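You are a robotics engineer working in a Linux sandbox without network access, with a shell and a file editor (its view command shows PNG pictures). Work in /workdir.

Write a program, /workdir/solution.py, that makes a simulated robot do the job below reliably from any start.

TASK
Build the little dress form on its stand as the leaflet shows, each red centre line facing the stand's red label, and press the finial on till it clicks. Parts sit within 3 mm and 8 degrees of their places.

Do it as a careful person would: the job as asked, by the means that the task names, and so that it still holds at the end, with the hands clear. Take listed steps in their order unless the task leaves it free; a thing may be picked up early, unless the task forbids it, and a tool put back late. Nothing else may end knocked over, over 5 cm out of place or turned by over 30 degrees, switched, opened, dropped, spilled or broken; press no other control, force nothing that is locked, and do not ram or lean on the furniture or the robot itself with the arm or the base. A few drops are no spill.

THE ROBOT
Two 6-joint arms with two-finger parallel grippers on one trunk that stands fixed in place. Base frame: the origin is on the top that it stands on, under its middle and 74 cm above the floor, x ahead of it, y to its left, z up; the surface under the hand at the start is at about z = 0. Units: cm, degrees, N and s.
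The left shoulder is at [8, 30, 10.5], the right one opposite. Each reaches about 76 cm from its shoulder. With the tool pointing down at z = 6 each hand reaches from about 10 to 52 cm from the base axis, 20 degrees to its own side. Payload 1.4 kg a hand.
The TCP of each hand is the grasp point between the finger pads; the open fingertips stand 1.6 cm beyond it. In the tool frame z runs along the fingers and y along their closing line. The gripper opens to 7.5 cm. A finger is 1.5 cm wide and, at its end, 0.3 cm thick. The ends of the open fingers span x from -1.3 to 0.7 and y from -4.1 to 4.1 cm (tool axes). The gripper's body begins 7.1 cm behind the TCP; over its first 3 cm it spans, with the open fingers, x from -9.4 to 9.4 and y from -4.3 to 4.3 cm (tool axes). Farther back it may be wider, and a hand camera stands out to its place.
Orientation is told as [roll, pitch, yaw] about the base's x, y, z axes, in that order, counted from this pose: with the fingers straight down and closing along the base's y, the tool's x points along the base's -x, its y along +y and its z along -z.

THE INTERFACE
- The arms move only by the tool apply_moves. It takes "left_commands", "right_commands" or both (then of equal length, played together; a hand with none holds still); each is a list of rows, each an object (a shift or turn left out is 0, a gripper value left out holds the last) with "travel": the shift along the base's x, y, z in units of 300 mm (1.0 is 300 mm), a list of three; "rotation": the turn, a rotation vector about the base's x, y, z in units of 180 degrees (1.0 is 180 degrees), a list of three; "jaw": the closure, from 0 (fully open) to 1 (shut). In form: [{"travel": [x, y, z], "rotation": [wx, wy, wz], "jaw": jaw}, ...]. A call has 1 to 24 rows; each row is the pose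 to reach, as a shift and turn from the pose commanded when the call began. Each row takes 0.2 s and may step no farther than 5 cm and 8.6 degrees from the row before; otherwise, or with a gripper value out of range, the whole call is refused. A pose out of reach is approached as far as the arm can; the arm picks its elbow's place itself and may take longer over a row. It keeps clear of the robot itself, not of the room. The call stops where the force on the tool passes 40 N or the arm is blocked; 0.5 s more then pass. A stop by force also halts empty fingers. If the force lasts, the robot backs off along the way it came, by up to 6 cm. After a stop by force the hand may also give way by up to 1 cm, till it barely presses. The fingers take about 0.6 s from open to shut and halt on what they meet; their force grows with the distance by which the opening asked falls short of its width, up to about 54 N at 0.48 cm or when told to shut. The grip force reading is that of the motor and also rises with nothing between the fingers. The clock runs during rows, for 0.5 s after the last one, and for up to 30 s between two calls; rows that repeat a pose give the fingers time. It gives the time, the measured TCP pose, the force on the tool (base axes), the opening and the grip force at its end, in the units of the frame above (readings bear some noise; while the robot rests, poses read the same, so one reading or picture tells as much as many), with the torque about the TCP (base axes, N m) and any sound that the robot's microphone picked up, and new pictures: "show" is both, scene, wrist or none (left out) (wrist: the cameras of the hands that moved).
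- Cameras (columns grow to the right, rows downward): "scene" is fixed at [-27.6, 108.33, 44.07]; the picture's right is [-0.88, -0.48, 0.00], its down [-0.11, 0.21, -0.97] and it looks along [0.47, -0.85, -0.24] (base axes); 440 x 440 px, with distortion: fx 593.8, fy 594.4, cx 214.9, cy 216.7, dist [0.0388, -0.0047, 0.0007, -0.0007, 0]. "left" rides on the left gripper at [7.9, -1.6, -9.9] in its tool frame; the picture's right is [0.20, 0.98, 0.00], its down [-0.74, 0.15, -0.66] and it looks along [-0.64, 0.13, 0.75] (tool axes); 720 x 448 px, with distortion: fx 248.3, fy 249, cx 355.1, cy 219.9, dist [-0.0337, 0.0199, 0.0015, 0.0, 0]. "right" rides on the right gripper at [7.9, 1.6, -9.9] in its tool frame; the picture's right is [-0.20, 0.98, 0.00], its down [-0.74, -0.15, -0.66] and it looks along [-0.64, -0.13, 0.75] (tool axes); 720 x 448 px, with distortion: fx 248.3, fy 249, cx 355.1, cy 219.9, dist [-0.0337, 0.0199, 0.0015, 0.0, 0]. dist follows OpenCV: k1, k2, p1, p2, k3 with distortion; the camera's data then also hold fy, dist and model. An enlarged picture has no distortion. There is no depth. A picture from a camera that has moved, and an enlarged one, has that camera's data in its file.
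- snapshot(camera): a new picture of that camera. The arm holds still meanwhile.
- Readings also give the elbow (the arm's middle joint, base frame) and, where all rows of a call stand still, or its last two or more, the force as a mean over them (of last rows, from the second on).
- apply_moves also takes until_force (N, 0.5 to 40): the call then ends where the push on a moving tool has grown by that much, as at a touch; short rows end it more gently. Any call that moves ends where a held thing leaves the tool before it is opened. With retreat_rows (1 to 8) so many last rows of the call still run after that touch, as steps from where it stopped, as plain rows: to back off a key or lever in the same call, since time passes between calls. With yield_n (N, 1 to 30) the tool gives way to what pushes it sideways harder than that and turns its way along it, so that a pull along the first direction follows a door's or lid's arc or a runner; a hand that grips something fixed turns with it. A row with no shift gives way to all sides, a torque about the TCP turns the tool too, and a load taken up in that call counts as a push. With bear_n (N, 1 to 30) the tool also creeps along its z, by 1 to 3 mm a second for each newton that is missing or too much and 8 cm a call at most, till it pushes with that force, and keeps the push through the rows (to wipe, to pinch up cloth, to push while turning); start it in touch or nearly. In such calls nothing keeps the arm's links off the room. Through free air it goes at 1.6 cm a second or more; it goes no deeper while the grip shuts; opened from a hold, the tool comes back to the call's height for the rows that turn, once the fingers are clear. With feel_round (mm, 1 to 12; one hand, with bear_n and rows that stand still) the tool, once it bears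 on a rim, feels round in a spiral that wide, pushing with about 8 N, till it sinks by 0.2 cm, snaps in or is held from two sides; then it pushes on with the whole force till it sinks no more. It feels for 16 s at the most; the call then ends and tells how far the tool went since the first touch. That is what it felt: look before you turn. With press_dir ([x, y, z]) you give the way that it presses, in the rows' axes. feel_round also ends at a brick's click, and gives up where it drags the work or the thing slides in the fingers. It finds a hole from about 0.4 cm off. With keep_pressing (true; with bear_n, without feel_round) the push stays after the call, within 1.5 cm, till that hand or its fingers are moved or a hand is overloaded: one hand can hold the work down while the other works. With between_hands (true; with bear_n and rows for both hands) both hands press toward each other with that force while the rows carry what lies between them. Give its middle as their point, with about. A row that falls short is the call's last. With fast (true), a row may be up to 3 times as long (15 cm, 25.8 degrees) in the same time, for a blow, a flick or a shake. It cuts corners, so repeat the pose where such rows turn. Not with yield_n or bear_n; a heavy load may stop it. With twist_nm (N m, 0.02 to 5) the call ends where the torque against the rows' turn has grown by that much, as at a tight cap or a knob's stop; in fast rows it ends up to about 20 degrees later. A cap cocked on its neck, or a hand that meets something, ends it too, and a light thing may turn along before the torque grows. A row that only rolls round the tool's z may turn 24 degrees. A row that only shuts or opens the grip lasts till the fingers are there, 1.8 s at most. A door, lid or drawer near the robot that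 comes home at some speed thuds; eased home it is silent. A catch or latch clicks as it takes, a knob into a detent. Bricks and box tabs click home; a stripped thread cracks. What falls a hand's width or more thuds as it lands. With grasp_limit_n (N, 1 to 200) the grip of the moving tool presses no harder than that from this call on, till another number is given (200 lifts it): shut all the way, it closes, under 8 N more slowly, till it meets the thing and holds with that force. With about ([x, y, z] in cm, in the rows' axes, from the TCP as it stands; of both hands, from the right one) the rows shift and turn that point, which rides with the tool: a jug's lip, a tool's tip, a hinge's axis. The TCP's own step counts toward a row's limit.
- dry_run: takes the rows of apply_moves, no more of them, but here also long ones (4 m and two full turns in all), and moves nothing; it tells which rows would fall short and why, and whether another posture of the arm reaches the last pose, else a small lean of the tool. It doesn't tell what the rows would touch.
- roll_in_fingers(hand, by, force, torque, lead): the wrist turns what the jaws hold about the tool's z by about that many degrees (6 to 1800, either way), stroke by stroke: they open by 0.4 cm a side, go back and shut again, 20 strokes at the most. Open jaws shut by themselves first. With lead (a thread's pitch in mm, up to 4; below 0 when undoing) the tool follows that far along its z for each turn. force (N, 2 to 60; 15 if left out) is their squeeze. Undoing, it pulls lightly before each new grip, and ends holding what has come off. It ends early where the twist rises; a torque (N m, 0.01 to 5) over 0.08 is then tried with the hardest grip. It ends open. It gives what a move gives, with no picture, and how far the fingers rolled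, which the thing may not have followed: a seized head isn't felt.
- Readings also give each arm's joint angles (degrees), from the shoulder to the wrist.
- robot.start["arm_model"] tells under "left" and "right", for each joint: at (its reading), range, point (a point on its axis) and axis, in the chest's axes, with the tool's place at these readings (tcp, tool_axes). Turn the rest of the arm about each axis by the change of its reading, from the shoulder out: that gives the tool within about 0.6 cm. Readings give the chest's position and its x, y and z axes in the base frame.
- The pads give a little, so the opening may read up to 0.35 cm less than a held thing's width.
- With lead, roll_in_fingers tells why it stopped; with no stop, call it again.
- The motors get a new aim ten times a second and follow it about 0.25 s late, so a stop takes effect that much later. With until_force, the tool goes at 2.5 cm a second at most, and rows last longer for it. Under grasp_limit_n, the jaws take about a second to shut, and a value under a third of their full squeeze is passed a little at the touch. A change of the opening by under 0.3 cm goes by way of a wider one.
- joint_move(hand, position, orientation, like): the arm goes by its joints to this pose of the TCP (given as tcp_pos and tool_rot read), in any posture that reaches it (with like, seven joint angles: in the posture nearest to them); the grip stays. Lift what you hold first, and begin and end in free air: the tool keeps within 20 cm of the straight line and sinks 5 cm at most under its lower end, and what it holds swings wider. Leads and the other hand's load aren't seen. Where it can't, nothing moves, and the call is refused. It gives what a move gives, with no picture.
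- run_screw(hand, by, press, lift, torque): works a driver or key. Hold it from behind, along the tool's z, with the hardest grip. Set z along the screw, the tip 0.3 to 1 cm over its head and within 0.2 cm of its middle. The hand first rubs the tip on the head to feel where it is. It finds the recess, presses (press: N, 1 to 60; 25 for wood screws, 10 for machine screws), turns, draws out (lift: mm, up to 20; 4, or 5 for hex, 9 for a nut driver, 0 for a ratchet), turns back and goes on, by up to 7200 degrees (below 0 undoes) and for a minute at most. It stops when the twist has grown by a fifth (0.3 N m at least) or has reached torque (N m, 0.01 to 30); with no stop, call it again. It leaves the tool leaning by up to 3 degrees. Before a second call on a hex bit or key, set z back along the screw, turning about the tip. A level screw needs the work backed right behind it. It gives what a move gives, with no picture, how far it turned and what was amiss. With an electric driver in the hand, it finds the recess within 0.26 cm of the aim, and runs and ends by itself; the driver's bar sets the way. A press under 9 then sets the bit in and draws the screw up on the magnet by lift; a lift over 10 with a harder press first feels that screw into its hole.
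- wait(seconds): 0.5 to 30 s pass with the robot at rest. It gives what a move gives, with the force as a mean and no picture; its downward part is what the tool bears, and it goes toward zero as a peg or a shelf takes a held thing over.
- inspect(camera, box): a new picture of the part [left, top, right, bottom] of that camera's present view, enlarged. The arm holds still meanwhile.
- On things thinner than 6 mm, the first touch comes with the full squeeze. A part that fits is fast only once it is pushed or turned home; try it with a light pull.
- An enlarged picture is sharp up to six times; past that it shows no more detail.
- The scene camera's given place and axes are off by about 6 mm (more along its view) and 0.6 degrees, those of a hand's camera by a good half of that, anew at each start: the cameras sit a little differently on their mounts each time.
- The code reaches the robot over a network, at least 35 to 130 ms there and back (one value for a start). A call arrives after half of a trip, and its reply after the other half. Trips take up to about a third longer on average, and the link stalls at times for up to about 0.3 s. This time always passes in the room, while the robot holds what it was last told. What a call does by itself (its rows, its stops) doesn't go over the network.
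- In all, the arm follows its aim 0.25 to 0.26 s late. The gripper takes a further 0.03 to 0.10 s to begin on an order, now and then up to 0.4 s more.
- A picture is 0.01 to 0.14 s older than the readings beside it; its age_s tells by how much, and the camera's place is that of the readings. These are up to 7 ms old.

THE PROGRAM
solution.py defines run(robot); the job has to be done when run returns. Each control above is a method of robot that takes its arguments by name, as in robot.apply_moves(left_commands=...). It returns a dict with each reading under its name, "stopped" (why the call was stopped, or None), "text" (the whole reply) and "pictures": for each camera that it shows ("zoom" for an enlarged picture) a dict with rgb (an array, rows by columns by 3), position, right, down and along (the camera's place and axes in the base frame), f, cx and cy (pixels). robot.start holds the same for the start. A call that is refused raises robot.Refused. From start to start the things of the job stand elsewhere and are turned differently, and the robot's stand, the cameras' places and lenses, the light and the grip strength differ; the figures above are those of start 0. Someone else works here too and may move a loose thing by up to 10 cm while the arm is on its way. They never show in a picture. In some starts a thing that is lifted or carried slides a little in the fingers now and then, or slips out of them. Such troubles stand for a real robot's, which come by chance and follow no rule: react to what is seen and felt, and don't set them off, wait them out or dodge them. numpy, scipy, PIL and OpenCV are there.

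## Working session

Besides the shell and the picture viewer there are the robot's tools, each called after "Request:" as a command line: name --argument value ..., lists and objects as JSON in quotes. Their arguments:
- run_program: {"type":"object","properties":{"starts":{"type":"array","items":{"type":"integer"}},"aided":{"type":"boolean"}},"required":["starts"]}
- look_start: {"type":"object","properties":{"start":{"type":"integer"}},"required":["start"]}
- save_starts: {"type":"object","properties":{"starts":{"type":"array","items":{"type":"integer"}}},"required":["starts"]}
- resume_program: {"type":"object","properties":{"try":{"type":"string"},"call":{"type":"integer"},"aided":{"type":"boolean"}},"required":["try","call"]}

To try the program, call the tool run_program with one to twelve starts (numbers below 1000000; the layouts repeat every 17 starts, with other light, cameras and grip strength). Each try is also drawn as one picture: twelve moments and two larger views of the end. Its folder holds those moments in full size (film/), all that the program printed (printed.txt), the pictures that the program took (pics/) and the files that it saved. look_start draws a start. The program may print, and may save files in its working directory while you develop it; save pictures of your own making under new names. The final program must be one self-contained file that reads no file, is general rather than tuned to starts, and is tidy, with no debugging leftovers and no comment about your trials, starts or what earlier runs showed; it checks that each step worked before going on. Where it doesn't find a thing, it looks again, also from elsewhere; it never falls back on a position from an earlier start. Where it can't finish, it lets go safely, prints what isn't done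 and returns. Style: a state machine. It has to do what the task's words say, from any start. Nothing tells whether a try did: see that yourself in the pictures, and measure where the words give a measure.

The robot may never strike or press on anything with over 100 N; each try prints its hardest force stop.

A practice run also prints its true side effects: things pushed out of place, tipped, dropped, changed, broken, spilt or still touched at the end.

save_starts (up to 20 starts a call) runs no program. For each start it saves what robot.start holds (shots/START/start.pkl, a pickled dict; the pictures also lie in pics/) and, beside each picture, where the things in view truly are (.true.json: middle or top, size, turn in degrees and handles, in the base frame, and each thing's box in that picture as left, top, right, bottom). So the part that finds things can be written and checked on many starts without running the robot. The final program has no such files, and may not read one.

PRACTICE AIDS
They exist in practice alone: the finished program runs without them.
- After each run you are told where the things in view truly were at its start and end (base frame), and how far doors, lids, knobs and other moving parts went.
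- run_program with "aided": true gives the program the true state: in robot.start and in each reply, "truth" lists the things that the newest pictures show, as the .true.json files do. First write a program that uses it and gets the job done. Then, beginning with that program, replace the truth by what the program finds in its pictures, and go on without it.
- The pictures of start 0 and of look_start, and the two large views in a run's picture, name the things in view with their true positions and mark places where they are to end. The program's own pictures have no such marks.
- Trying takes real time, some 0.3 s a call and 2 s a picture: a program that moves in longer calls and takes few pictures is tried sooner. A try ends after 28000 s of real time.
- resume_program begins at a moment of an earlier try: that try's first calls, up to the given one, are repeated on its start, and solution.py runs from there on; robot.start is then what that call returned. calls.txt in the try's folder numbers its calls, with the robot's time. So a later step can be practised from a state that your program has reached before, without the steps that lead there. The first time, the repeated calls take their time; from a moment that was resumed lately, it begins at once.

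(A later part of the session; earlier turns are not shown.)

```bash
cd /workdir && cat src/b_view.py && cat src/c_shape.py
```

```text
# ---------------------------------------------------------------- pictures and the board's grid

BOARD_TOP = 0.6
BOARD_HALF = np.array([19.0, 34.0])
GRID = 2.0


class Lens:
    """One picture with its projection."""

    def __init__(self, picture):
        self.rgb = picture['rgb']
        self.f = np.array([picture['f'], picture.get('fy', picture['f'])])
        self.centre = np.array([picture['cx'], picture['cy']])
        self.distortion = picture.get('dist')
        self.size = np.array(self.rgb.shape[1::-1])
        self.blurred = {}

    def pixels(self, C):
        xy = C[..., :2] / np.maximum(C[..., 2:], 1e-3)
        if self.distortion is not None:
            k1, k2, p1, p2, k3 = self.distortion
            x, y = xy[..., 0], xy[..., 1]
            r2 = np.minimum(x * x + y * y, 3.5)
            g = 1 + r2 * (k1 + r2 * (k2 + r2 * k3))
            xy = xy * g[..., None] + np.stack([2 * p1 * x * y + p2 * (r2 + 2 * np.minimum(x * x, 4)),
                                               p1 * (r2 + 2 * np.minimum(y * y, 4)) + 2 * p2 * x * y], -1)
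        return xy * self.f + self.centre

    def rays(self, uv):
        C = np.c_[(uv - self.centre) / self.f, np.ones(len(uv))]
        if self.distortion is not None:
            for _ in range(7):
                C[:, :2] += 0.85 * (uv - self.pixels(C)) / self.f
        return C

    def shows(self, uv, border=2):
        return ((uv >= border) & (uv <= self.size - 1 - border)).all(-1)

    def tones(self, sigma):
        """The smoothed logarithm of the colours."""
        if sigma not in self.blurred:
            if len(self.blurred) > 2:
                self.blurred.clear()
            self.blurred[sigma] = np.log(cv2.GaussianBlur(self.rgb.astype('f4'), (0, 0), sigma) + 12)
        return self.blurred[sigma]


def stated_pose(picture):
    u, _, v = np.linalg.svd(np.c_[picture['right'], picture['down'], picture['along']])
    return pose(picture['position'], u @ v)


def sample(image, uv):
    flat = uv.reshape(-1, 1, 2).astype('f4')
    pieces = [cv2.remap(image, flat[i:i + 30000], None, cv2.INTER_LINEAR, borderMode=cv2.BORDER_REPLICATE)
              for i in range(0, len(flat), 30000)]
    return np.concatenate(pieces or [np.zeros(0)]).reshape(uv.shape[:-1] + image.shape[2:])


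def blueness(lens):
    tones = lens.tones(1.0)
    return tones[..., 2] - tones[..., 0]


def crest_points(lens, strength, angle, where):
    """Rays through the crest of a response, and normals of the planes that hold its lines."""
    y, x = np.nonzero(where)
    uv = np.c_[x, y].astype(float)
    n = np.c_[np.cos(angle[y, x]), np.sin(angle[y, x])]
    middle, before, after = strength[y, x], sample(strength, uv - n), sample(strength, uv + n)
    crest = (middle >= before) & (middle > after)
    offset = np.clip(0.5 * (before - after) / np.minimum(before + after - 2 * middle, -1e-9), -0.6, 0.6)
    uv, n = (uv + n * offset[:, None])[crest], n[crest]
    C = lens.rays(uv)
    return C, unit(np.cross(C, lens.rays(uv + n[:, ::-1] * [-1, 1])))


def board_marks(lens):
    """Points on the grid's lines and on the border of the blue."""
    blue = cv2.erode((blueness(lens) > 0.2).astype('u1'), np.ones((7, 7), 'u1'))
    inside = blue > 0
    if inside.sum() < 500:
        return None
    rgb = lens.rgb.astype('f4')
    grey = cv2.GaussianBlur(np.log(rgb[..., 0] + rgb[..., 1] + 10), (0, 0), 1.0)
    xx, yy, xy = (cv2.Sobel(grey, cv2.CV_32F, *order) / 4 for order in ((2, 0), (0, 2), (1, 1)))
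    spread = np.hypot((xx - yy) / 2, xy)
    ridge = spread - (xx + yy) / 2
    weight = np.maximum(ridge, 0) * inside
    a, b, m = (cv2.GaussianBlur(part * weight, (0, 0), 2.5) for part in ((yy - xx) / 2, -xy, spread))
    least = max(0.004, 3 * np.median(np.abs(xx + yy)[inside]))
    lines = crest_points(lens, ridge, np.arctan2(b, a) / 2, inside & (ridge > least) & (np.hypot(a, b) > 0.6 * m))
    red = cv2.GaussianBlur(rgb[..., 0], (0, 0), 0.9)
    gx, gy = cv2.Sobel(red, cv2.CV_32F, 1, 0) / 8, cv2.Sobel(red, cv2.CV_32F, 0, 1) / 8
    angle = np.arctan2(cv2.GaussianBlur(2 * gx * gy, (0, 0), 2), cv2.GaussianBlur(gx * gx - gy * gy, (0, 0), 2)) / 2
    steep = np.hypot(gx, gy)
    border = (cv2.dilate(blue, np.ones((11, 11), 'u1')) > 0) & ~inside & (steep > 5)
    return lines, crest_points(lens, steep, angle, border)


def ground_points(C, T, z=BOARD_TOP):
    D = C @ T[:3, :3].T
    return T[:3, 3] + D * ((z - T[2, 3]) / np.minimum(D[:, 2], -1e-3))[:, None]


class GridFit:
    """Locates a camera on the board's grid; poses here are in the board's own frame."""
    CORNER = GRID - BOARD_HALF

    def __init__(self, lens, marks, guess, slack):
        (C, N), self.border = marks
        keep = (np.abs(ground_points(C, guess)[:, :2]) < BOARD_HALF + slack).all(1)
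        along = np.abs(N @ guess[:3, :3].T)[:, :2]
        keep &= along.min(1) < 0.25
        self.C, self.axis = C[keep], along[keep].argmax(1)
        self.rows = np.arange(len(self.C))
        self.f = lens.f[0]
        self.guess = guess

    def misses(self, T):
        """Pixels from each mark to the nearest grid line, and their slopes."""
        corner = self.CORNER[self.axis]
        line = corner + GRID * np.round((ground_points(self.C, T)[self.rows, self.axis] - corner) / GRID)
        to_line = np.zeros((len(line), 3))
        to_line[self.rows, self.axis] = line - T[self.axis, 3]
        to_line[:, 2] = BOARD_TOP - T[2, 3]
        direction = np.eye(3)[1 - self.axis]
        M, D = np.cross(to_line, direction), self.C @ T[:3, :3].T
        scale = self.f / np.linalg.norm((M @ T[:3, :3])[:, :2], axis=1)
        return (M * D).sum(1) * scale, np.c_[np.cross(D, M), np.cross(D, direction)] * scale[:, None]

    def refine(self, T, widths=(2.5, 2, 1.5, 1, 1, 0.7, 0.5, 0.5, 0.5)):
        for width in widths:
            e, J = self.misses(T)
            w = 1 / (1 + (e / width) ** 2) ** 2
            H = (J.T * w) @ J + np.diag([10, 10, 10, 0.1, 0.1, 0.1])
            T = nudged(T, -np.linalg.solve(H, (J.T * w) @ e))
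        return T, np.linalg.inv(H), np.mean(np.abs(e) < 0.6)

    def search(self, turn, rise, count=4):
        """Poses near the guess under which the marks fall into step with the grid."""
        thin = slice(None, None, max(1, len(self.C) // 500))
        C, axis = self.C[thin], self.axis[thin]
        heights = self.guess[2, 3] - BOARD_TOP + np.arange(-rise, rise + 0.01, 0.2)
        angles = np.radians(np.arange(-turn, turn + 0.01, 1.0))
        found = []
        for w in itertools.product(angles, repeat=3):
            if np.linalg.norm(w) > np.radians(turn) + 1e-6:
                continue
            R = spin(w) @ self.guess[:3, :3]
            D = C @ R.T
            slope = (D[np.arange(len(D)), axis] / np.maximum(-D[:, 2], 0.01)).astype('f4')
            phase = (2 * np.pi / GRID * heights).astype('f4')[:, None] * slope
            groups = np.c_[axis == 0, axis == 1].astype('f4')
            sums = np.cos(phase) @ groups + 1j * (np.sin(phase) @ groups)
            best = np.abs(sums).sum(1).argmax()
            xy = self.CORNER - np.angle(sums[best]) * GRID / (2 * np.pi)
            found.append((np.abs(sums[best]).sum(), pose([*xy, heights[best] + BOARD_TOP], R)))
        return [T for _, T in sorted(found, key=lambda item: -item[0])[:count]]

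    def pick_square(self, T, doubt):
        """Settles by how many squares the pose is off, from the board's border and the guess."""
        T = shifted(T, np.r_[GRID * np.round((self.guess[:2, 3] - T[:2, 3]) / GRID), 0])
        rays, normals = self.border
        edge, marks = ground_points(rays, T), ground_points(self.C, T)[np.abs(self.misses(T)[0]) < 0.6]
        steps = GRID * np.arange(-2, 3)
        for a in (0, 1):
            on_line = edge[np.abs(normals @ T[1 - a, :3]) < 0.06, a]
            votes = [(np.abs(np.abs(on_line + s) - BOARD_HALF[a]) < 0.7).sum()
                     - (np.abs(marks[:, a] + s) > BOARD_HALF[a] - GRID + 0.3).sum()
                     - 6 * (T[a, 3] + s - self.guess[a, 3]) ** 2 / doubt[3 + a, 3 + a] for s in steps]
            T[a, 3] += steps[np.argmax(votes)]
        return T


def locate_on_board(lens, guess, doubt, board):
    """The camera's true pose and its covariance, or None where the grid doesn't show well enough."""
    marks = board_marks(lens)
    if marks is None:
        return None
    axes = np.kron(np.eye(2), board[:3, :3])
    doubt = axes.T @ doubt @ axes
    turn = np.degrees(np.sqrt(np.diag(doubt)[:3].max()))
    grid = GridFit(lens, marks, inverse(board) @ guess, 1 + 2 * turn)
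    if len(grid.C) < 200 or min((grid.axis == 0).sum(), (grid.axis == 1).sum()) < 40:
        return None
    T, covariance, share = grid.refine(grid.guess)
    if share < 0.8:
        starts = grid.search(int(np.clip(np.ceil(2.5 * turn), 2, 8)), np.clip(2 * turn, 0.6, 2.4))
        T, covariance, share = max((grid.refine(start) for start in starts), key=lambda fit: fit[2])
    if share < 0.8:
        return None
    T = grid.pick_square(T, doubt)
    covariance = covariance * 0.6
    off = difference(T, grid.guess)
    if off @ np.linalg.solve(doubt + covariance, off) > 400:
        return None
    return board @ T, axes @ covariance @ axes.T


# ---------------------------------------------------------------- shapes

CLOTH, WOOD, METAL, DARK, RED, BLACK = range(6)
STEP = 0.12


def along_line(a, b):
    n = max(1, int(round(np.linalg.norm(np.subtract(b, a)) / STEP)))
    return np.array(a, float) + np.outer((np.arange(n) + 0.5) / n, np.subtract(b, a))


class Creases:
    """Sharp edges: points, tangents and the normals of the two faces that meet there."""

    def __init__(self, points, tangents, first, second, paint):
        self.points, self.paint = points, paint
        self.tangents, self.first, self.second = (np.broadcast_to(v, points.shape) for v in (tangents, first, second))

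    def outline(self, eye):
        ray = unit(self.points - eye)
        a, b = -(self.first * ray).sum(1), -(self.second * ray).sum(1)
        seen = np.maximum(a, b) > 0.06
        N = unit(np.cross(self.tangents[seen], ray[seen]))
        N *= np.where((N * (self.first + self.second)[seen]).sum(1) < 0, -1, 1)[:, None]
        return self.points[seen], N, np.minimum(a, b)[seen] < 0.06


def joined(creases):
    return Creases(*(np.concatenate([getattr(c, name) for c in creases])
                     for name in ('points', 'tangents', 'first', 'second')), creases[0].paint)


class Block:
    """A convex solid."""

    def __init__(self, corners, paint, drawn=None):
        corners = np.array(corners, float)
        hull = ConvexHull(corners)
        self.planes = np.unique(hull.equations.round(5), axis=0)
        self.paint = paint
        creases, skin = [], [corners]
        for i, j in ((i, j) for i, near in enumerate(hull.neighbors) for j in near if i < j):
            a, b = corners[np.intersect1d(hull.simplices[i], hull.simplices[j])]
            points = along_line(a, b)
            skin.append(points[1::3])
            if hull.equations[i, :3] @ hull.equations[j, :3] < 0.9:
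                points = points[drawn(points)] if drawn else points
                creases.append(Creases(points, unit(b - a), hull.equations[i, :3], hull.equations[j, :3], paint))
        self.edges = [joined(creases)]
        self.skin = np.concatenate(skin)

    def hides(self, P, eye):
        height = P @ self.planes[:, :3].T + self.planes[:, 3] + 0.02
        rate = (eye - P) @ self.planes[:, :3].T
        t = -height / np.where(np.abs(rate) < 1e-9, 1e-9, rate)
        return np.where(rate < 0, t, 0).max(1).clip(0) < np.where(rate >= 0, t, 1).min(1).clip(None, 1)

    def gap(self, P):
        return (P @ self.planes[:, :3].T + self.planes[:, 3]).max(1)


def box(half_x, half_y, low, high, paint, x=0.0, y=0.0):
    return Block(list(itertools.product((x - half_x, x + half_x), (y - half_y, y + half_y), (low, high))), paint)


def opening(half_x, half_y, z, facing, paint, x=0.0):
    """The rim of a rectangular hole in a level face."""
    corners = np.array([[x - half_x, -half_y, z], [x + half_x, -half_y, z], [x + half_x, half_y, z], [x - half_x, half_y, z]])
    return joined([Creases(along_line(a, b), unit(b - a), facing * EZ, facing * EZ, paint)
                   for a, b in zip(corners, np.roll(corners, -1, 0))])


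def oval(a, b, angles, power=2.0):
    c, s = np.cos(angles), np.sin(angles)
    return np.sign(c) * np.abs(c) ** (2 / power) * a, np.sign(s) * np.abs(s) ** (2 / power) * b


def ring(a, b, z, facing, paint, x=0.0, y=0.0, power=2.0, wall=True):
    """The edge of a level oval face or hole."""
    fine = np.c_[(*oval(a, b, np.linspace(0, 2 * np.pi, 721), power), np.zeros(721))] + [x, y, z]
    length = np.r_[0, np.cumsum(np.linalg.norm(np.diff(fine, axis=0), axis=1))]
    marks = np.linspace(0, length[-1], max(16, int(length[-1] / STEP)), endpoint=False)
    points = np.stack([np.interp(marks, length, column) for column in fine.T], 1)
    tangents = unit(np.roll(points, -1, 0) - np.roll(points, 1, 0))
    return Creases(points, tangents, facing * EZ, np.cross(tangents, EZ) if wall else facing * EZ, paint)


class Loft:
    """A solid through level ovals: rows of height, half width, half depth and shift in x and y."""

    def __init__(self, rows, paint, power=2.0, rims=(True, True)):
        rows = np.array([list(row) + [0] * (5 - len(row)) for row in rows], float)
        self.rows, self.paint, self.power = rows, paint, power
        length = np.r_[0, np.cumsum(np.linalg.norm(np.diff(rows[:, :2], axis=0), axis=1))]
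        count = max(4, int(length[-1] / STEP))
        z, a, b, x, y = (np.interp((np.arange(count) + 0.5) / count * length[-1], length, column)[:, None] for column in rows.T)
        around = int(np.clip(rows[:, 1:3].max() * 24, 32, 96))
        u, v = oval(a, b, np.linspace(0, 2 * np.pi, around, endpoint=False), power)
        self.mesh = np.stack([u + x, v + y, z + 0 * u], -1)
        self.normals = unit(np.cross(np.roll(self.mesh, -1, 1) - np.roll(self.mesh, 1, 1), np.gradient(self.mesh, axis=0)))
        self.offsets = (self.mesh * self.normals).sum(-1)
        ends = [ring(r[1], r[2], r[0], facing, paint, r[3], r[4], power) for r, facing in ((rows[0], -1), (rows[-1], 1))]
        self.edges = [self] + [end for end, drawn in zip(ends, rims) if drawn]
        self.skin = np.concatenate([self.mesh[2::4, ::4].reshape(-1, 3)] + [end.points[::3] for end in ends])
        self.low, self.high = self.skin.min(0) - 0.05, self.skin.max(0) + 0.05

    def outline(self, eye):
        facing = self.normals @ eye - self.offsets
        points, normals = [], []
        for axis in (0, 1):
            beyond = np.roll(facing, -1, axis)
            crossed = facing * beyond < 0
            if axis == 0:
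                crossed[-1] = False
            t = (facing[crossed] / (facing - beyond)[crossed])[:, None]
            points.append(self.mesh[crossed] * (1 - t) + np.roll(self.mesh, -1, axis)[crossed] * t)
            normals.append(self.normals[crossed] * (1 - t) + np.roll(self.normals, -1, axis)[crossed] * t)
        points = np.concatenate(points)
        return points, unit(np.concatenate(normals)), np.ones(len(points), bool)

    def gap(self, P):
        z = P[..., 2]
        a, b, x, y = (np.interp(z, self.rows[:, 0], column) for column in self.rows.T[1:])
        u, v = np.abs(P[..., 0] - x), np.abs(P[..., 1] - y)
        level = ((u / a) ** self.power + (v / b) ** self.power) ** (1 / self.power) + 1e-6
        aside = np.maximum(np.hypot(u, v) * (1 - 1 / level), (level - 1) * np.minimum(a, b))
        return np.maximum(aside, np.maximum(self.rows[0, 0] - z, z - self.rows[-1, 0]))

    def hides(self, P, eye):
        D = eye - P
        D = np.where(np.abs(D) < 1e-9, 1e-9, D)
        a, b = (self.low - P) / D, (self.high - P) / D
        enter, leave = np.minimum(a, b).max(1).clip(0), np.maximum(a, b).min(1).clip(None, 1)
        hidden = enter < leave
        t = enter[hidden, None] + (leave - enter)[hidden, None] * np.linspace(0.01, 0.99, 18) ** 1.4
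        hidden[hidden] = (self.gap(P[hidden, None] + t[..., None] * D[hidden, None]) < -0.03).any(1)
        return hidden

    def front_line(self, low, high):
        z = np.linspace(low, high, 12)
        return np.c_[0 * z, np.interp(z, self.rows[:, 0], self.rows[:, 4] - self.rows[:, 2]), z]

    def girth(self, z):
        a, b, x, y = (np.interp(z, self.rows[:, 0], column) for column in self.rows.T[1:])
        u, v = oval(a, b, np.linspace(0, 2 * np.pi, 49), self.power)
        return np.c_[u + x, v + y, z + 0 * u]


class Wires:
    """Thin round rods or tapes along polylines."""

    def __init__(self, lines, radius, paint):
        pieces = [(a, b) for line in lines for a, b in zip(np.array(line, float), np.array(line, float)[1:])]
        points = [along_line(a, b)[::2] for a, b in pieces]
        self.tangents = np.concatenate([np.tile(unit(b - a), (len(p), 1)) for (a, b), p in zip(pieces, points)])
        self.points, self.radius, self.paint = np.concatenate(points), radius, paint

    def outline(self, eye):
        ray = unit(self.points - eye)
        N = unit(np.cross(self.tangents, ray))
        N, points = np.r_[N, -N], np.r_[self.points, self.points]
        return points + self.radius * N, N, np.zeros(len(N), bool)


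class Shape:
    """Solids that hide and collide, and further lines that only show."""

    def __init__(self, solids, lines=(), bulk=None):
        self.solids = list(solids)
        self.edges = [edge for solid in solids for edge in solid.edges] + list(lines)
        self.bulk = list(bulk or solids)
        self.skin = np.concatenate([solid.skin for solid in self.bulk])
        self.middle = (self.skin.min(0) + self.skin.max(0)) / 2
        self.radius = np.linalg.norm(self.skin - self.middle, axis=1).max()

    def hides(self, P, eye):
        hidden = np.zeros(len(P), bool)
        ray = unit(P - eye)
        near = np.linalg.norm(np.cross(self.middle - eye, ray), axis=1) < self.radius
        for solid in self.solids if near.any() else ():
            hidden[near] |= solid.hides(P[near], eye)
        return hidden

    def outline(self, eye):
        """Visible edge points, their normals across the line of sight, paint, and whether the shape ends there."""
        parts = [(*edge.outline(eye), edge.paint) for edge in self.edges]
        P, N, rim = (np.concatenate([part[i] for part in parts]) for i in range(3))
        paint = np.concatenate([np.full(len(part[0]), part[3]) for part in parts])
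        seen = ~self.hides(P, eye)
        return P[seen], N[seen], paint[seen], rim[seen]

    def gap(self, P):
        return np.min([solid.gap(P) for solid in self.bulk], 0)
```

```bash
cd /workdir && cat dev.py xlib.py mk.sh e2.py mont.py lay.py
```

```text
import glob,pickle,time,sys,os
for _f in sorted(glob.glob('/workdir/src/[a-y]_*.py')): exec(compile(open(_f).read(),_f,'exec'))
np.set_printoptions(precision=2,suppress=True,linewidth=200)
def read_pose(rd,h): return pose(rd[h+'_tcp_pos'],Rotation.from_euler('xyz',rd[h+'_tool_rot'],degrees=True).as_matrix()@FINGERS_DOWN)
import pickle
np.set_printoptions(precision=2,suppress=True,linewidth=200)
def read_pose(rd,h): return pose(rd[h+'_tcp_pos'],Rotation.from_euler('xyz',rd[h+'_tool_rot'],degrees=True).as_matrix()@FINGERS_DOWN)
class X:
    def __init__(s,robot):
        s.r=robot; s.last=dict(robot.start); s.log=[]; s.T=robot.start['truth']
        s.A={h:ArmModel(h,inverse(read_pose(s.last,h))@stated_pose(robot.start['pictures'][h])) for h in HANDS}
        s.board=pose(list(s.thing('board')['centre'][:2])+[0])
    def thing(s,n,i=0): return [t for t in s.T if n in t['name']][i]
    def q(s,h): return joints_for(h,read_pose(s.last,h),9)
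    def upd(s,r):
        s.last.update({k:v for k,v in r.items() if k!='pictures'})
        if r.get('stopped'): print('STOP',r['stopped'])
        return r
    def rows(s,h,W,**k):
        for c in range(0,len(W)-1,24):
            rows=[dict(travel=list(difference(T,W[c])[3:]/30),rotation=list(difference(T,W[c])[:3]/np.pi)) for T in W[c+1:c+25]]
            r=s.upd(s.r.apply_moves(**{h+'_commands':rows},**k))
        return r
    def jgo(s,h,q1,**k):
        q0=s.q(h); n=1
        while True:
            W=[forward(h,q0+(q1-q0)*i/n)[0] for i in range(n+1)]
            if all(apart(a,b)[0]<4.5 and apart(a,b)[1]<8 for a,b in zip(W,W[1:])): break
            n+=1
        return s.rows(h,W,**k)
    def go(s,h,T,it=1,**k):
        q=s.A[h].joints(T); assert joint_room(q)>0,(T,q)
        for _ in range(it): r=s.jgo(h,q,**k)
        return r
    def line(s,h,T,step=1.0,**k):
        A=read_pose(s.last,h); B=forward(h,s.A[h].joints(T))[0]; d=difference(B,A); n=int(max(np.linalg.norm(d[3:])/step,np.degrees(np.linalg.norm(d[:3]))/7))+1
        return s.rows(h,[nudged(A,d*i/n) for i in range(n+1)],**k)
    def jaw(s,h,j,**k): return s.upd(s.r.apply_moves(**{h+'_commands':[dict(jaw=j)]*2},**k))
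    def tool(s,h): return s.A[h].tool(s.q(h))
    def snap(s,h,tag=''):
        r=s.r.snapshot(camera=h); pic=r['pictures'][h]; q=s.q(h); A=s.A[h]; lens=Lens(pic)
        f=locate_on_board(lens,A.camera(q),A.doubt(q),s.board)
        if f: A.learn(q,*f)
        s.cur=dict(h=h,tag=tag,pic=pic,T=f[0] if f else A.camera(q),cov=f[1] if f else None,q={k:s.q(k) for k in HANDS},gap={k:s.last[k+'_finger_gap'] for k in HANDS},zooms=[],truth=r.get('truth'),tools={k:s.tool(k) for k in HANDS})
        s.log.append(s.cur); return s.cur
    def zoom(s,P,size,tag=''):
        c=s.cur; C=carry(inverse(c['T']),P); lens=Lens(c['pic']); u,v=lens.pixels(C)
        hh=max(38,size/C[2]*lens.f[0]/2*np.linalg.norm(C)/C[2]); hh=min(hh,220); w=hh*1.6
        u=np.clip(u,w,720-w); v=np.clip(v,hh,448-hh)
        r=s.r.inspect(camera=c['h'],box=[int(u-w),int(v-hh),int(u+w),int(v+hh)])
        c['zooms'].append((tag,r['pictures']['zoom']))
    def viewpose(s,h,P,heading,tilt,dist,up=27):
        R=aim(heading,tilt); E=s.A[h].eye; d=R@E[:3,:3]@[0,-np.sin(np.radians(up)),np.cos(np.radians(up))]
        return pose(np.array(P)-d*dist-R@E[:3,3],R)
    def ok(s,h,T,zmin=13):
        q=joints_for(h,T)
        if joint_room(q)<6: return False
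        q0=s.q(h)
        for t in np.linspace(0,1,12)[1:]:
            F,pts=forward(h,q0+(q-q0)*t)
            for p in (F[:3,3],carry(F,[8,0,-10]),carry(F,[-8,0,-8]),pts[2]-[0,0,4],pts[3]-[0,0,3]):
                if p[2]<zmin or (p[2]<31 and p[0]>50+0.5*p[2]): return False
                if np.hypot(p[0],p[1])<9: return False
        return True
    def park(s,h): s.go(h,pose([25,SIDE[h]*47,22],aim(0,25)))
    def calib(s,h):
        sg=SIDE[h]; y=s.board[1,3]
        for p,hd,t in (([32,y+sg*14,17],-sg*20,12),([27,y+sg*10,24],-sg*60,28),([36,y+sg*12,15],-sg*110,10),([28,y+sg*8,18],sg*10,20)):
            T=pose(p,aim(hd,t))
            if joint_room(joints_for(h,T))>2: s.go(h,T); s.snap(h,'cal')
    def dump(s): pickle.dump(s.log,open('log.pkl','wb'))
#!/bin/bash
cat src/a_*.py src/b_*.py xlib.py $1 > solution.py
def run(robot):
    x=X(robot)
    try: body(x)
    finally: x.dump()
def body(x):
    rng=np.random.default_rng(0)
    for h in HANDS: x.park(h)
    for h in HANDS:
        x.calib(h)
        for t in x.T:
            if t['size'][0]>20 or h=='left': continue
            P=np.array(t['centre']); n=0
            if 'stand' in t['name'] or 'pole' in t['name'] or True:
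                for heading,tilt in [(a,b) for a,b in zip(range(-150,181,30),[5,38,15,45,25,5,45,15,38,5,25,10])][::SIDE[h]]:
                    for dist in range(14,32,2):
                        T=x.viewpose(h,P,heading,tilt,dist)
                        if x.ok(h,T) and SIDE[h]*T[1,3]>-22: break
                    else: continue
                    x.go(h,T); x.snap(h,t['name']); x.zoom(P,np.linalg.norm(t['size'])*1.05,t['name']); n+=1
                    if 'bust' in t['name']:
                        for sg in (-1,1): x.zoom(P+rz(t['yaw'])@[sg*4.7,0,1.2],3,'loop')
            print(h,t['name'],n)
        x.park(h)
    # the gripper, seen by the other hand
    for h in HANDS:
        o=OTHER[h]; sg=SIDE[h]
        for hd,tl in ((0,0),(-sg*90,0),(-sg*45,40)):
            x.go(h,pose([30,sg*14,14.5 if tl==0 else 18],aim(hd,tl)))
            x.go(o,pose([30,-sg*8,22],aim(sg*85,50))); x.snap(o,'gripper'); x.zoom(x.tool(h)[:3,3]+[0,0,4],20,'gripper')
        for j in (0,.5,1,0):
            x.jaw(h,j); x.snap(h,'fingers')
        x.park(o); x.park(h)
import cv2,sys,numpy as np,glob
def mont(files,out,cols=3,w=640,flip=True):
    ims=[]
    for f in files:
        m=cv2.imread(f) if isinstance(f,str) else f
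        if flip: m=m[::-1,::-1]
        h=int(w*0.625)
        s=min(w/m.shape[1],h/m.shape[0])
        m=cv2.resize(m,None,fx=s,fy=s,interpolation=cv2.INTER_AREA if s<1 else cv2.INTER_CUBIC)
        c=np.zeros((h,w,3),np.uint8); c[:m.shape[0],:m.shape[1]]=m[:h,:w]
        if isinstance(f,str): cv2.putText(c,f.split('/')[-1][:-4],(5,15),0,0.5,(0,255,255),1)
        ims.append(c)
    while len(ims)%cols: ims.append(np.zeros_like(ims[0]))
    cv2.imwrite(out,np.vstack([np.hstack(ims[i:i+cols]) for i in range(0,len(ims),cols)]))
if __name__=='__main__':
    mont(sys.argv[4:],sys.argv[1],int(sys.argv[2]),int(sys.argv[3]))
import json,glob,pickle
import numpy as np, cv2
ims=[]
for s in range(17):
    T={}
    for c in ['scene','left','right']:
        for t in json.load(open(f'shots/{s}/pics/000_{c}.true.json'))['things']:
            T[(t['name'],tuple(t['centre']))]=t
    st=pickle.load(open(f'shots/{s}/start.pkl','rb'))
    print('---',s, st['pictures']['scene']['position'], st['left_tcp_pos'], st['right_tcp_pos'])
    im=np.full((560,400,3),255,np.uint8)
    def P(x,y): return (int((x+5)*5),int(280-y*4.5*1))
    for k,t in sorted(T.items()):
        print('  ',t['name'].ljust(20),t['centre'],t['size'],t['yaw'],t['tilt'],t['foot_top_z'], {a:b for a,b in t.items() if a not in('name','centre','size','yaw','tilt','foot_top_z','box')} or '')
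```

```bash
cd /workdir && cat shapes_dev.py fitshape.py; cat shapes.json
```

```text
from dev import *
def section(p,zs,front=True,band=True):
    rows=[(z*p['h'],p['a%d'%i],p['b%d'%i],0,p.get('y%d'%i,0)) for i,z in enumerate(zs)]
    body=Loft(rows,CLOTH,p['pw'])
    lines=[Wires([body.front_line(0.05,p['h']-0.05)-[0,p['ro'],0]],p['rr'],RED)]
    if band: lines.append(Wires([body.girth(p['bz'])*[1.005,1.008,1]],p['br'],BLACK))
    return body,lines
def prof(a,b,y=None):
    d={}
    for i,(u,v) in enumerate(zip(a,b)):
        d['a%d'%i]=u; d['b%d'%i]=v
        if y is not None and i>0: d['y%d'%i]=y
    return d
ZS=dict(hip=[0,.17,.35,.52,.69,.85,1],waist=[0,.25,.5,.75,1],bust=[0,.15,.3,.45,.6,.72,.82,.9,.96,1],neck=[0,.12,.3,.6,1])
def hip(p):
    b,l=section(p,ZS['hip']); return Shape([b,box(p['tx'],p['ty'],p['h'],p['top'],WOOD)],l)
def waist(p):
    b,l=section(p,ZS['waist']); return Shape([b,box(p['tx'],p['ty'],p['h'],p['top'],WOOD)],l)
def bust(p):
    b,l=section(p,ZS['bust']); S=[b,box(p['tx'],p['ty'],p['h'],p['top'],WOOD)]
    for s in(-1,1):
        S.append(box(p['lx'],p['ly'],p['l0'],p['l1'],METAL,s*p['lc'])); l.append(opening(p['ox'],p['oy'],p['l1'],1,METAL,s*p['oc']))
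    return Shape(S,l)
def neck(p):
    b,l=section(p,ZS['neck'],band=False)
    return Shape([b,Loft([(p['h'],p['r'],p['r']),(p['top']-p['c'],p['r'],p['r']),(p['top'],p['r2'],p['r2'])],METAL)],l)
AZ=[0,.8,2,3.5,5,6,6.5,6.9,7.1,7.2]
def arm(p):
    b=Loft([(z,p['a%d'%i],p['b%d'%i],p.get('x%d'%i,0)) for i,z in enumerate(AZ)],CLOTH,rims=(True,False))
    return Shape([b,box((p['hx']-.5)/2,p['hy'],p['h0'],p['h1'],METAL,-(p['hx']+.5)/2),box(p['tx'],p['ty'],p['t0'],p['h0'],METAL,-p['tc'])])
def plate(p): return Shape([Loft([(0,p['r'],p['r']),(p['h'],p['r'],p['r'])],METAL)],[ring(p['o'],p['o'],p['h'],1,METAL,wall=False),ring(p['o'],p['o'],0,-1,METAL,wall=False)])
def finial(p): return Shape([Loft([(0,p['r0'],p['r0'])]+[(p['z%d'%i],p['r%d'%i],p['r%d'%i]) for i in range(1,8)],WOOD,rims=(True,False))])
def pole(p): return Shape([box(p['w'],p['w'],0,p['c0'],METAL),box(p['c'],p['c'],p['c0'],p['c1'],METAL),box(p['u'],p['u'],p['c1'],p['top'],METAL)])
def holder(p): return Shape([box(p['x'],p['y'],0,p['h'],WOOD)],[opening(p['o'],p['o'],p['h'],1,WOOD)])
def stand(p):
    return Shape([Loft([(0,p['a0'],p['b0']),(p['z1'],p['a1'],p['b1']),(p['z2'],p['a2'],p['b2'])],DARK,p['pw'],rims=(True,False)),box(p['s'],p['s'],p['z2'],p['top'],DARK),box(p['lx'],p['ly'],p['z2'],p['lz'],RED,0,p['lc'])],[opening(p['o'],p['o'],p['top'],1,DARK)])
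def cage(p):
    t=np.linspace(0,2*np.pi,17); lo=np.c_[p['a0']*np.cos(t),p['b0']*np.sin(t),0*t+p['z0']]; hi=np.c_[p['a1']*np.cos(t),p['b1']*np.sin(t),0*t+p['z1']]
    return Shape([box(p['hub'],p['hub'],p['h0'],p['h1'],METAL)],[opening(p['o'],p['o'],p['h1'],1,METAL),Wires([lo,hi],p['r'],METAL),Wires([[lo[i],hi[i]] for i in range(0,16,2)],p['r2'],METAL),Wires([[[0,0,p['sz']],[*hi[i,:2],p['sz']]] for i in range(0,16,4)],p['r3'],METAL)],bulk=[Loft([(0,4.4,2.8),(3.1,4.3,2.7)],METAL)])
INIT=dict(
 hip=dict(h=5.8,pw=2,ro=0,rr=.08,bz=2.2,br=.05,tx=1.3,ty=.6,top=6.8,**prof([4.2,4.4,4.45,4.4,4.2,3.9,3.6],[2.6,2.75,2.8,2.75,2.65,2.5,2.3])),
 waist=dict(h=3.4,pw=2,ro=0,rr=.08,bz=1.8,br=.05,tx=1.3,ty=.6,top=4.4,**prof([3.6,3.3,3.15,3.2,3.4],[2.35,2.15,2.05,2.1,2.2])),
 bust=dict(h=7.4,pw=2,ro=0,rr=.08,bz=2.5,br=.05,tx=.65,ty=.5,top=8.4,lx=.45,ly=.85,l0=4,l1=5.3,lc=4.65,ox=.25,oy=.62,oc=4.65,**prof([3.4,3.75,4.05,4.2,4.25,4.2,3.9,3.2,2.3,1.65],[2.2,2.6,2.85,2.8,2.6,2.35,2.1,1.8,1.55,1.35],0)),
 neck=dict(h=2.5,pw=2,ro=0,rr=.08,r=.28,r2=.18,c=.2,top=3.9,**prof([1.65,1.5,1.4,1.33,1.25],[1.35,1.28,1.22,1.18,1.15])),
 arm=dict(hx=1.95,hy=.5,h0=5.6,h1=5.9,tx=.14,ty=.5,t0=4.6,tc=1.8,**prof([.9,.95,1,1.03,1.05,1.05,.95,.7,.45,.2],[1.1,1.15,1.2,1.3,1.35,1.35,1.2,.9,.6,.25])),
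 plate=dict(r=1.5,h=.8,o=.4),
 finial=dict(r0=.9,z1=.75,r1=.9,z2=1.1,r2=.6,z3=1.5,r3=.9,z4=1.9,r4=1.15,z5=2.4,r5=1.15,z6=2.85,r6=.7,z7=3.0,r7=.15),
 pole=dict(w=.55,c0=6.6,c1=7.1,c=.9,u=.5,top=9.6),
 holder=dict(x=2.1,y=2.1,h=2.2,o=.65),
 stand=dict(a0=5.8,b0=4.65,z1=.7,a1=5.8,b1=4.65,z2=1.0,a2=5.4,b2=4.3,pw=3,s=1.05,top=4,lx=2.2,ly=.7,lz=1.1,lc=-3.2,o=.6),
 cage=dict(a0=4.25,b0=2.65,z0=.15,a1=4.15,b1=2.6,z1=2.8,hub=1.15,h0=2.4,h1=3.0,o=.6,r=.14,r2=.1,r3=.1,sz=2.75))
from shapes_dev import *
import json
from scipy.spatial import cKDTree
from mont import mont
NAMES=dict(hip='hip',waist='waist',bust='bust',neck='neck s',arm='arm',plate='plate',finial='finial',pole='pole',holder='pole',stand='small form',cage='cage')
RUNS=sorted(glob.glob('runs/00[789]*/log.pkl')+glob.glob('runs/01*/log.pkl'))
def truth_pose(kind,t):
    if kind=='holder': return pose([*t['centre'][:2],.6],rz(t['yaw']))
    off=[ARMOFF,0,0] if kind=='arm' else [0,0,0]
    return pose(np.r_[t['centre'][:2],max(t['foot_top_z'][0],.6) if t['foot_top_z'][0]>.3 else 0]+rz(t['yaw'])@off,rz(t['yaw']+(ARMYAW if kind=='arm' else 0)))
ARMOFF=float(os.environ.get('AO',.45)); ARMYAW=float(os.environ.get('AY',0))
def gather(kind):
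    G={}
    for f in RUNS[:2]:
        for l in pickle.load(open(f,'rb')):
            if NAMES[kind] not in l['tag'] or l['cov'] is None: continue
            z=l['zooms'][0][1]; lens=Lens(z)
            ts=[t for t in l['truth'] if NAMES[kind] in t['name']]
            if not ts: continue
            t=min(ts,key=lambda t:np.linalg.norm(lens.pixels(carry(inverse(l['T']),t['centre']))-lens.size/2))
            if t['tilt']>1: continue
            g=G.setdefault((f,tuple(t['centre'])),dict(T=truth_pose(kind,t),views=[]))
            for _,z in l['zooms']: g['views'].append((Lens(z),l['T']))
    return list(G.values())
def search(lens,M,P,N,rng):
    u=lens.pixels(carry(M,P)); d=(lens.pixels(carry(M,P+.01*N))-u)/.01; sc=np.linalg.norm(d,axis=1); d=d/sc[:,None]
    K=int(np.clip(rng*np.median(sc),3,60)); s=np.arange(-K-1,K+2.)
    im=cv2.GaussianBlur(lens.rgb.astype('f4'),(0,0),1.0); t=d[:,::-1]*[-1,1]
    pr=sum(sample(im,u[:,None]+s[None,:,None]*d[:,None]+k*t[:,None]) for k in(-2,0,2))/3
    g=np.linalg.norm(pr[:,2:]-pr[:,:-2],axis=2)/2/(pr.mean((1,2))[:,None]+15)
    j=(np.minimum(g,.08+g*.2)*np.exp(-.5*(s[1:-1]/K*1.5)**2))[:,1:-1].argmax(1)+1; i=np.arange(len(j))
    for _ in range(2): j=np.clip(j+(g[i,j+1]>g[i,j])*1-((g[i,j-1]>g[i,j])&(g[i,j+1]<=g[i,j])),1,g.shape[1]-2)
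    a,b,c=g[i,j-1],g[i,j],g[i,j+1]; off=np.clip(.5*(a-c)/np.minimum(a+c-2*b,-1e-9),-.5,.5)
    return (j-K+off)/sc,np.clip(b/.08,0,1)**2*(b>.012)*lens.shows(u,K)
def fit(kind,p,fixed=(),sched=(.4,.4,.3,.2,.2,.12,.12,.08,.08,.06),G=None,free6=False):
    G=G or gather(kind); make=globals()[kind]; keys=[k for k in p if k not in fixed]; p0=dict(p); p=dict(p)
    for rng in sched:
        S=make(p); Sd=[make({**p,k:p[k]+.004}) for k in keys]; n=len(keys); J=[];E=[];W=[]
        for gi,g in enumerate(G):
            for lens,C in g['views']:
                M=inverse(C)@g['T']; eye=inverse(M)[:3,3]; j=[];Ps=[];Ns=[]
                for ei,edge in enumerate(S.edges):
                    P,N,_=edge.outline(eye); k=~S.hides(P,eye); P,N=P[k],N[k]
                    if not len(P): continue
                    cols=[]
                    for S2 in Sd:
                        P2,N2,_=S2.edges[ei].outline(eye)
                        if not len(P2): cols.append(np.zeros(len(P))); continue
                        _,idx=cKDTree(np.c_[P2,N2*.3]).query(np.c_[P,N*.3]); cols.append(np.clip(((P2[idx]-P)*(N+N2[idx])/2).sum(1)/.004,-3,3))
                    j.append(np.array(cols).T.reshape(len(P),n)); Ps.append(P); Ns.append(N)
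                P,N=np.concatenate(Ps),np.concatenate(Ns); e,w=search(lens,M,P,N,rng)
                jp=np.zeros((len(P),6*len(G))); jp[:,6*gi:6*gi+6]=np.c_[np.cross(P,N),N]
                J.append(np.c_[np.concatenate(j),jp]);E.append(e);W.append(w)
        J,E,W=map(np.concatenate,(J,E,W)); d=np.zeros(J.shape[1])
        reg=np.r_[[.3]*n,np.tile([1,1,1,.1,.1,.1] if free6 else [1e7,1e7,1,.1,.1,1e7],len(G))]; back=np.r_[[p0[k]-p[k] for k in keys],np.zeros(6*len(G))]
        for _ in range(6):
            r=E-J@d; w=W/(1+(r/(rng*.3))**2)**2; H=(J.T*w)@J; d=np.linalg.solve(H+np.diag(reg+1),(J.T*w)@E+reg*back)
        for k,v in zip(keys,d): p[k]+=v
        for gi,g in enumerate(G): x=d[n+6*gi:n+6*gi+6]; g['T']=g['T']@pose(x[3:],spin(x[:3]))
    print(kind,'views',sum(len(g['views']) for g in G),'inl %.2f'%((W*(np.abs(r)<.02)).sum()/W.sum()),' '.join('%s=%.3f'%(k,v) for k,v in p.items()))
    return p,G
def draw(S,lens,M):
    im=lens.rgb[...,::-1].copy(); P,N,_,_=S.outline(inverse(M)[:3,3])
    for u in lens.pixels(carry(M,P)):
        if lens.shows(u): cv2.circle(im,(int(u[0]*16),int(u[1]*16)),18,(0,255,0),-1,cv2.LINE_AA,4)
    return im
if __name__=='__main__':
    PP=json.load(open('shapes.json')) if os.path.exists('shapes.json') else {}
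    ims=[]
    for kind in sys.argv[1:]:
        p,G=fit(kind,INIT[kind]); PP[kind]=p; S=globals()[kind](p)
        V=[(l,inverse(C)@g['T']) for g in G for l,C in g['views']]
        ims+=[draw(S,*V[i]) for i in np.linspace(0,len(V)-1,int(os.environ.get('NV',2))).astype(int)]
    json.dump(PP,open('shapes.json','w')); mont(ims,'v/a.png',3,600)
{"hip": {"h": 5.6569082164707, "pw": 2.4285240610747834, "ro": -0.02177324594191317, "rr": 0.05422456081850688, "bz": 2.280605146566119, "br": 7.376413130888326e-05, "tx": 1.1862289083843698, "ty": 0.5734170647980995, "top": 6.8175880888765965, "a0": 4.268208320713331, "b0": 2.712958505375454, "a1": 4.326711846354973, "b1": 2.7764817343430916, "a2": 4.432573045277374, "b2": 2.950534759685301, "a3": 4.482392230407508, "b3": 3.0386667183990164, "a4": 4.2982004729805405, "b4": 2.8933767399136654, "a5": 4.005944315035388, "b5": 2.521565611157828, "a6": 3.6434993247438467, "b6": 2.375928472548532}, "waist": {"h": 3.2270907257002874, "pw": 2.35163542965936, "ro": -0.033710046264750874, "rr": 0.08274271419754428, "bz": 1.7156096134809267, "br": 0.00017152543781833075, "tx": 1.190240008733977, "ty": 0.6095585281647449, "top": 4.44675995922694, "a0": 3.637418004291465, "b0": 2.2994296860681516, "a1": 3.3987223843001413, "b1": 2.223199305242345, "a2": 3.165246756809872, "b2": 2.1209491308150095, "a3": 3.2608906237465347, "b3": 2.180926530165259, "a4": 3.4219323071052763, "b4": 2.3358749512050476}, "bust": {"h": 7.237453542847692, "pw": 2.3336488553280152, "ro": -0.04624120486465521, "rr": 0.09703361596102195, "bz": 2.7750350355016806, "br": 0.00011901656611992951, "tx": 0.6686700006777483, "ty": 0.4447621710965086, "top": 8.400314928259078, "lx": 0.43154080605219564, "ly": 0.7865680529268148, "l0": 4.041312099880468, "l1": 5.2002847477611605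, "lc": 4.668192198427941, "ox": 0.20037649300787644, "oy": 0.7739310218725325, "oc": 4.674447939297208, "a0": 3.4137521628989393, "b0": 2.4036946111105166, "a1": 3.6949761388027063, "b1": 2.6395536664727857, "y1": -0.07658685498106749, "a2": 3.8659694420955764, "b2": 3.1056434157621067, "y2": -0.18951327592053108, "a3": 4.104308888742967, "b3": 3.1329027371620173, "y3": -0.18573086126444, "a4": 4.254800064694051, "b4": 2.7032137812989836, "y4": -0.07376518468744798, "a5": 4.364480613610524, "b5": 2.3201234609886905, "y5": 0.01995616348181046, "a6": 4.022735604705634, "b6": 1.9935097473100172, "y6": 0.04814078746212235, "a7": 3.1385676195057535, "b7": 1.7153661686585713, "y7": 0.0386333122812448, "a8": 2.191631030207958, "b8": 1.5168518660724544, "y8": -0.04042751130088967, "a9": 1.5899781402976565, "b9": 1.3670387086053282, "y9": 0.031950903950257924}, "neck": {"h": 2.4294285733121357, "pw": 2.0297676331049725, "ro": -0.02079598790357214, "rr": 0.0005101029880329705, "r": 0.2959794511256963, "r2": 0.18018069577376317, "c": 0.196673854279219, "top": 3.8771784909352025, "a0": 1.6357289927227208, "b0": 1.3911011386406766, "a1": 1.5218408719849625, "b1": 1.367689156318667, "a2": 1.4107956718991268, "b2": 1.3432966377379214, "a3": 1.3286350870386805, "b3": 1.3062526942650134, "a4": 1.29924578366412, "b4": 1.3002808899636151}, "arm": {"hx": 1.8664195085348796, "hy": 0.4859736035725848, "h0": 5.7985069250024495, "h1": 6.0353957873743935, "tx": 0.11150793630768363, "ty": 0.4928077032092529, "t0": 4.625200978702929, "tc": 1.7063418957170629, "a0": 0.9681463985208022, "b0": 1.114478126908397, "a1": 1.0388918457462037, "b1": 1.1755141429531595, "a2": 1.10715551489456, "b2": 1.2170804110225002, "a3": 1.0721408779391624, "b3": 1.2719108081065464, "a4": 1.046288724411197, "b4": 1.3346201995695404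, "a5": 1.002390637480663, "b5": 1.3552723423787252, "a6": 0.8217619605100227, "b6": 1.2306005254991903, "a7": 0.541497838398165, "b7": 0.907942610810062, "a8": 0.35992562616245694, "b8": 0.5375081868755256, "a9": 0.20140303940234142, "b9": 0.24735971250691666}, "finial": {"r0": 0.8810480695809149, "z1": 0.7833320632127785, "r1": 0.9140449420488606, "z2": 1.1408632950903839, "r2": 0.6466753064429316, "z3": 1.4975144599579282, "r3": 1.0220335460656989, "z4": 1.7543261653057038, "r4": 1.1618550068808422, "z5": 2.4830526230880667, "r5": 1.1373393888366945, "z6": 2.8392714980023888, "r6": 0.700437033166873, "z7": 3.0109811638174717, "r7": 0.09663627330521357}}
```

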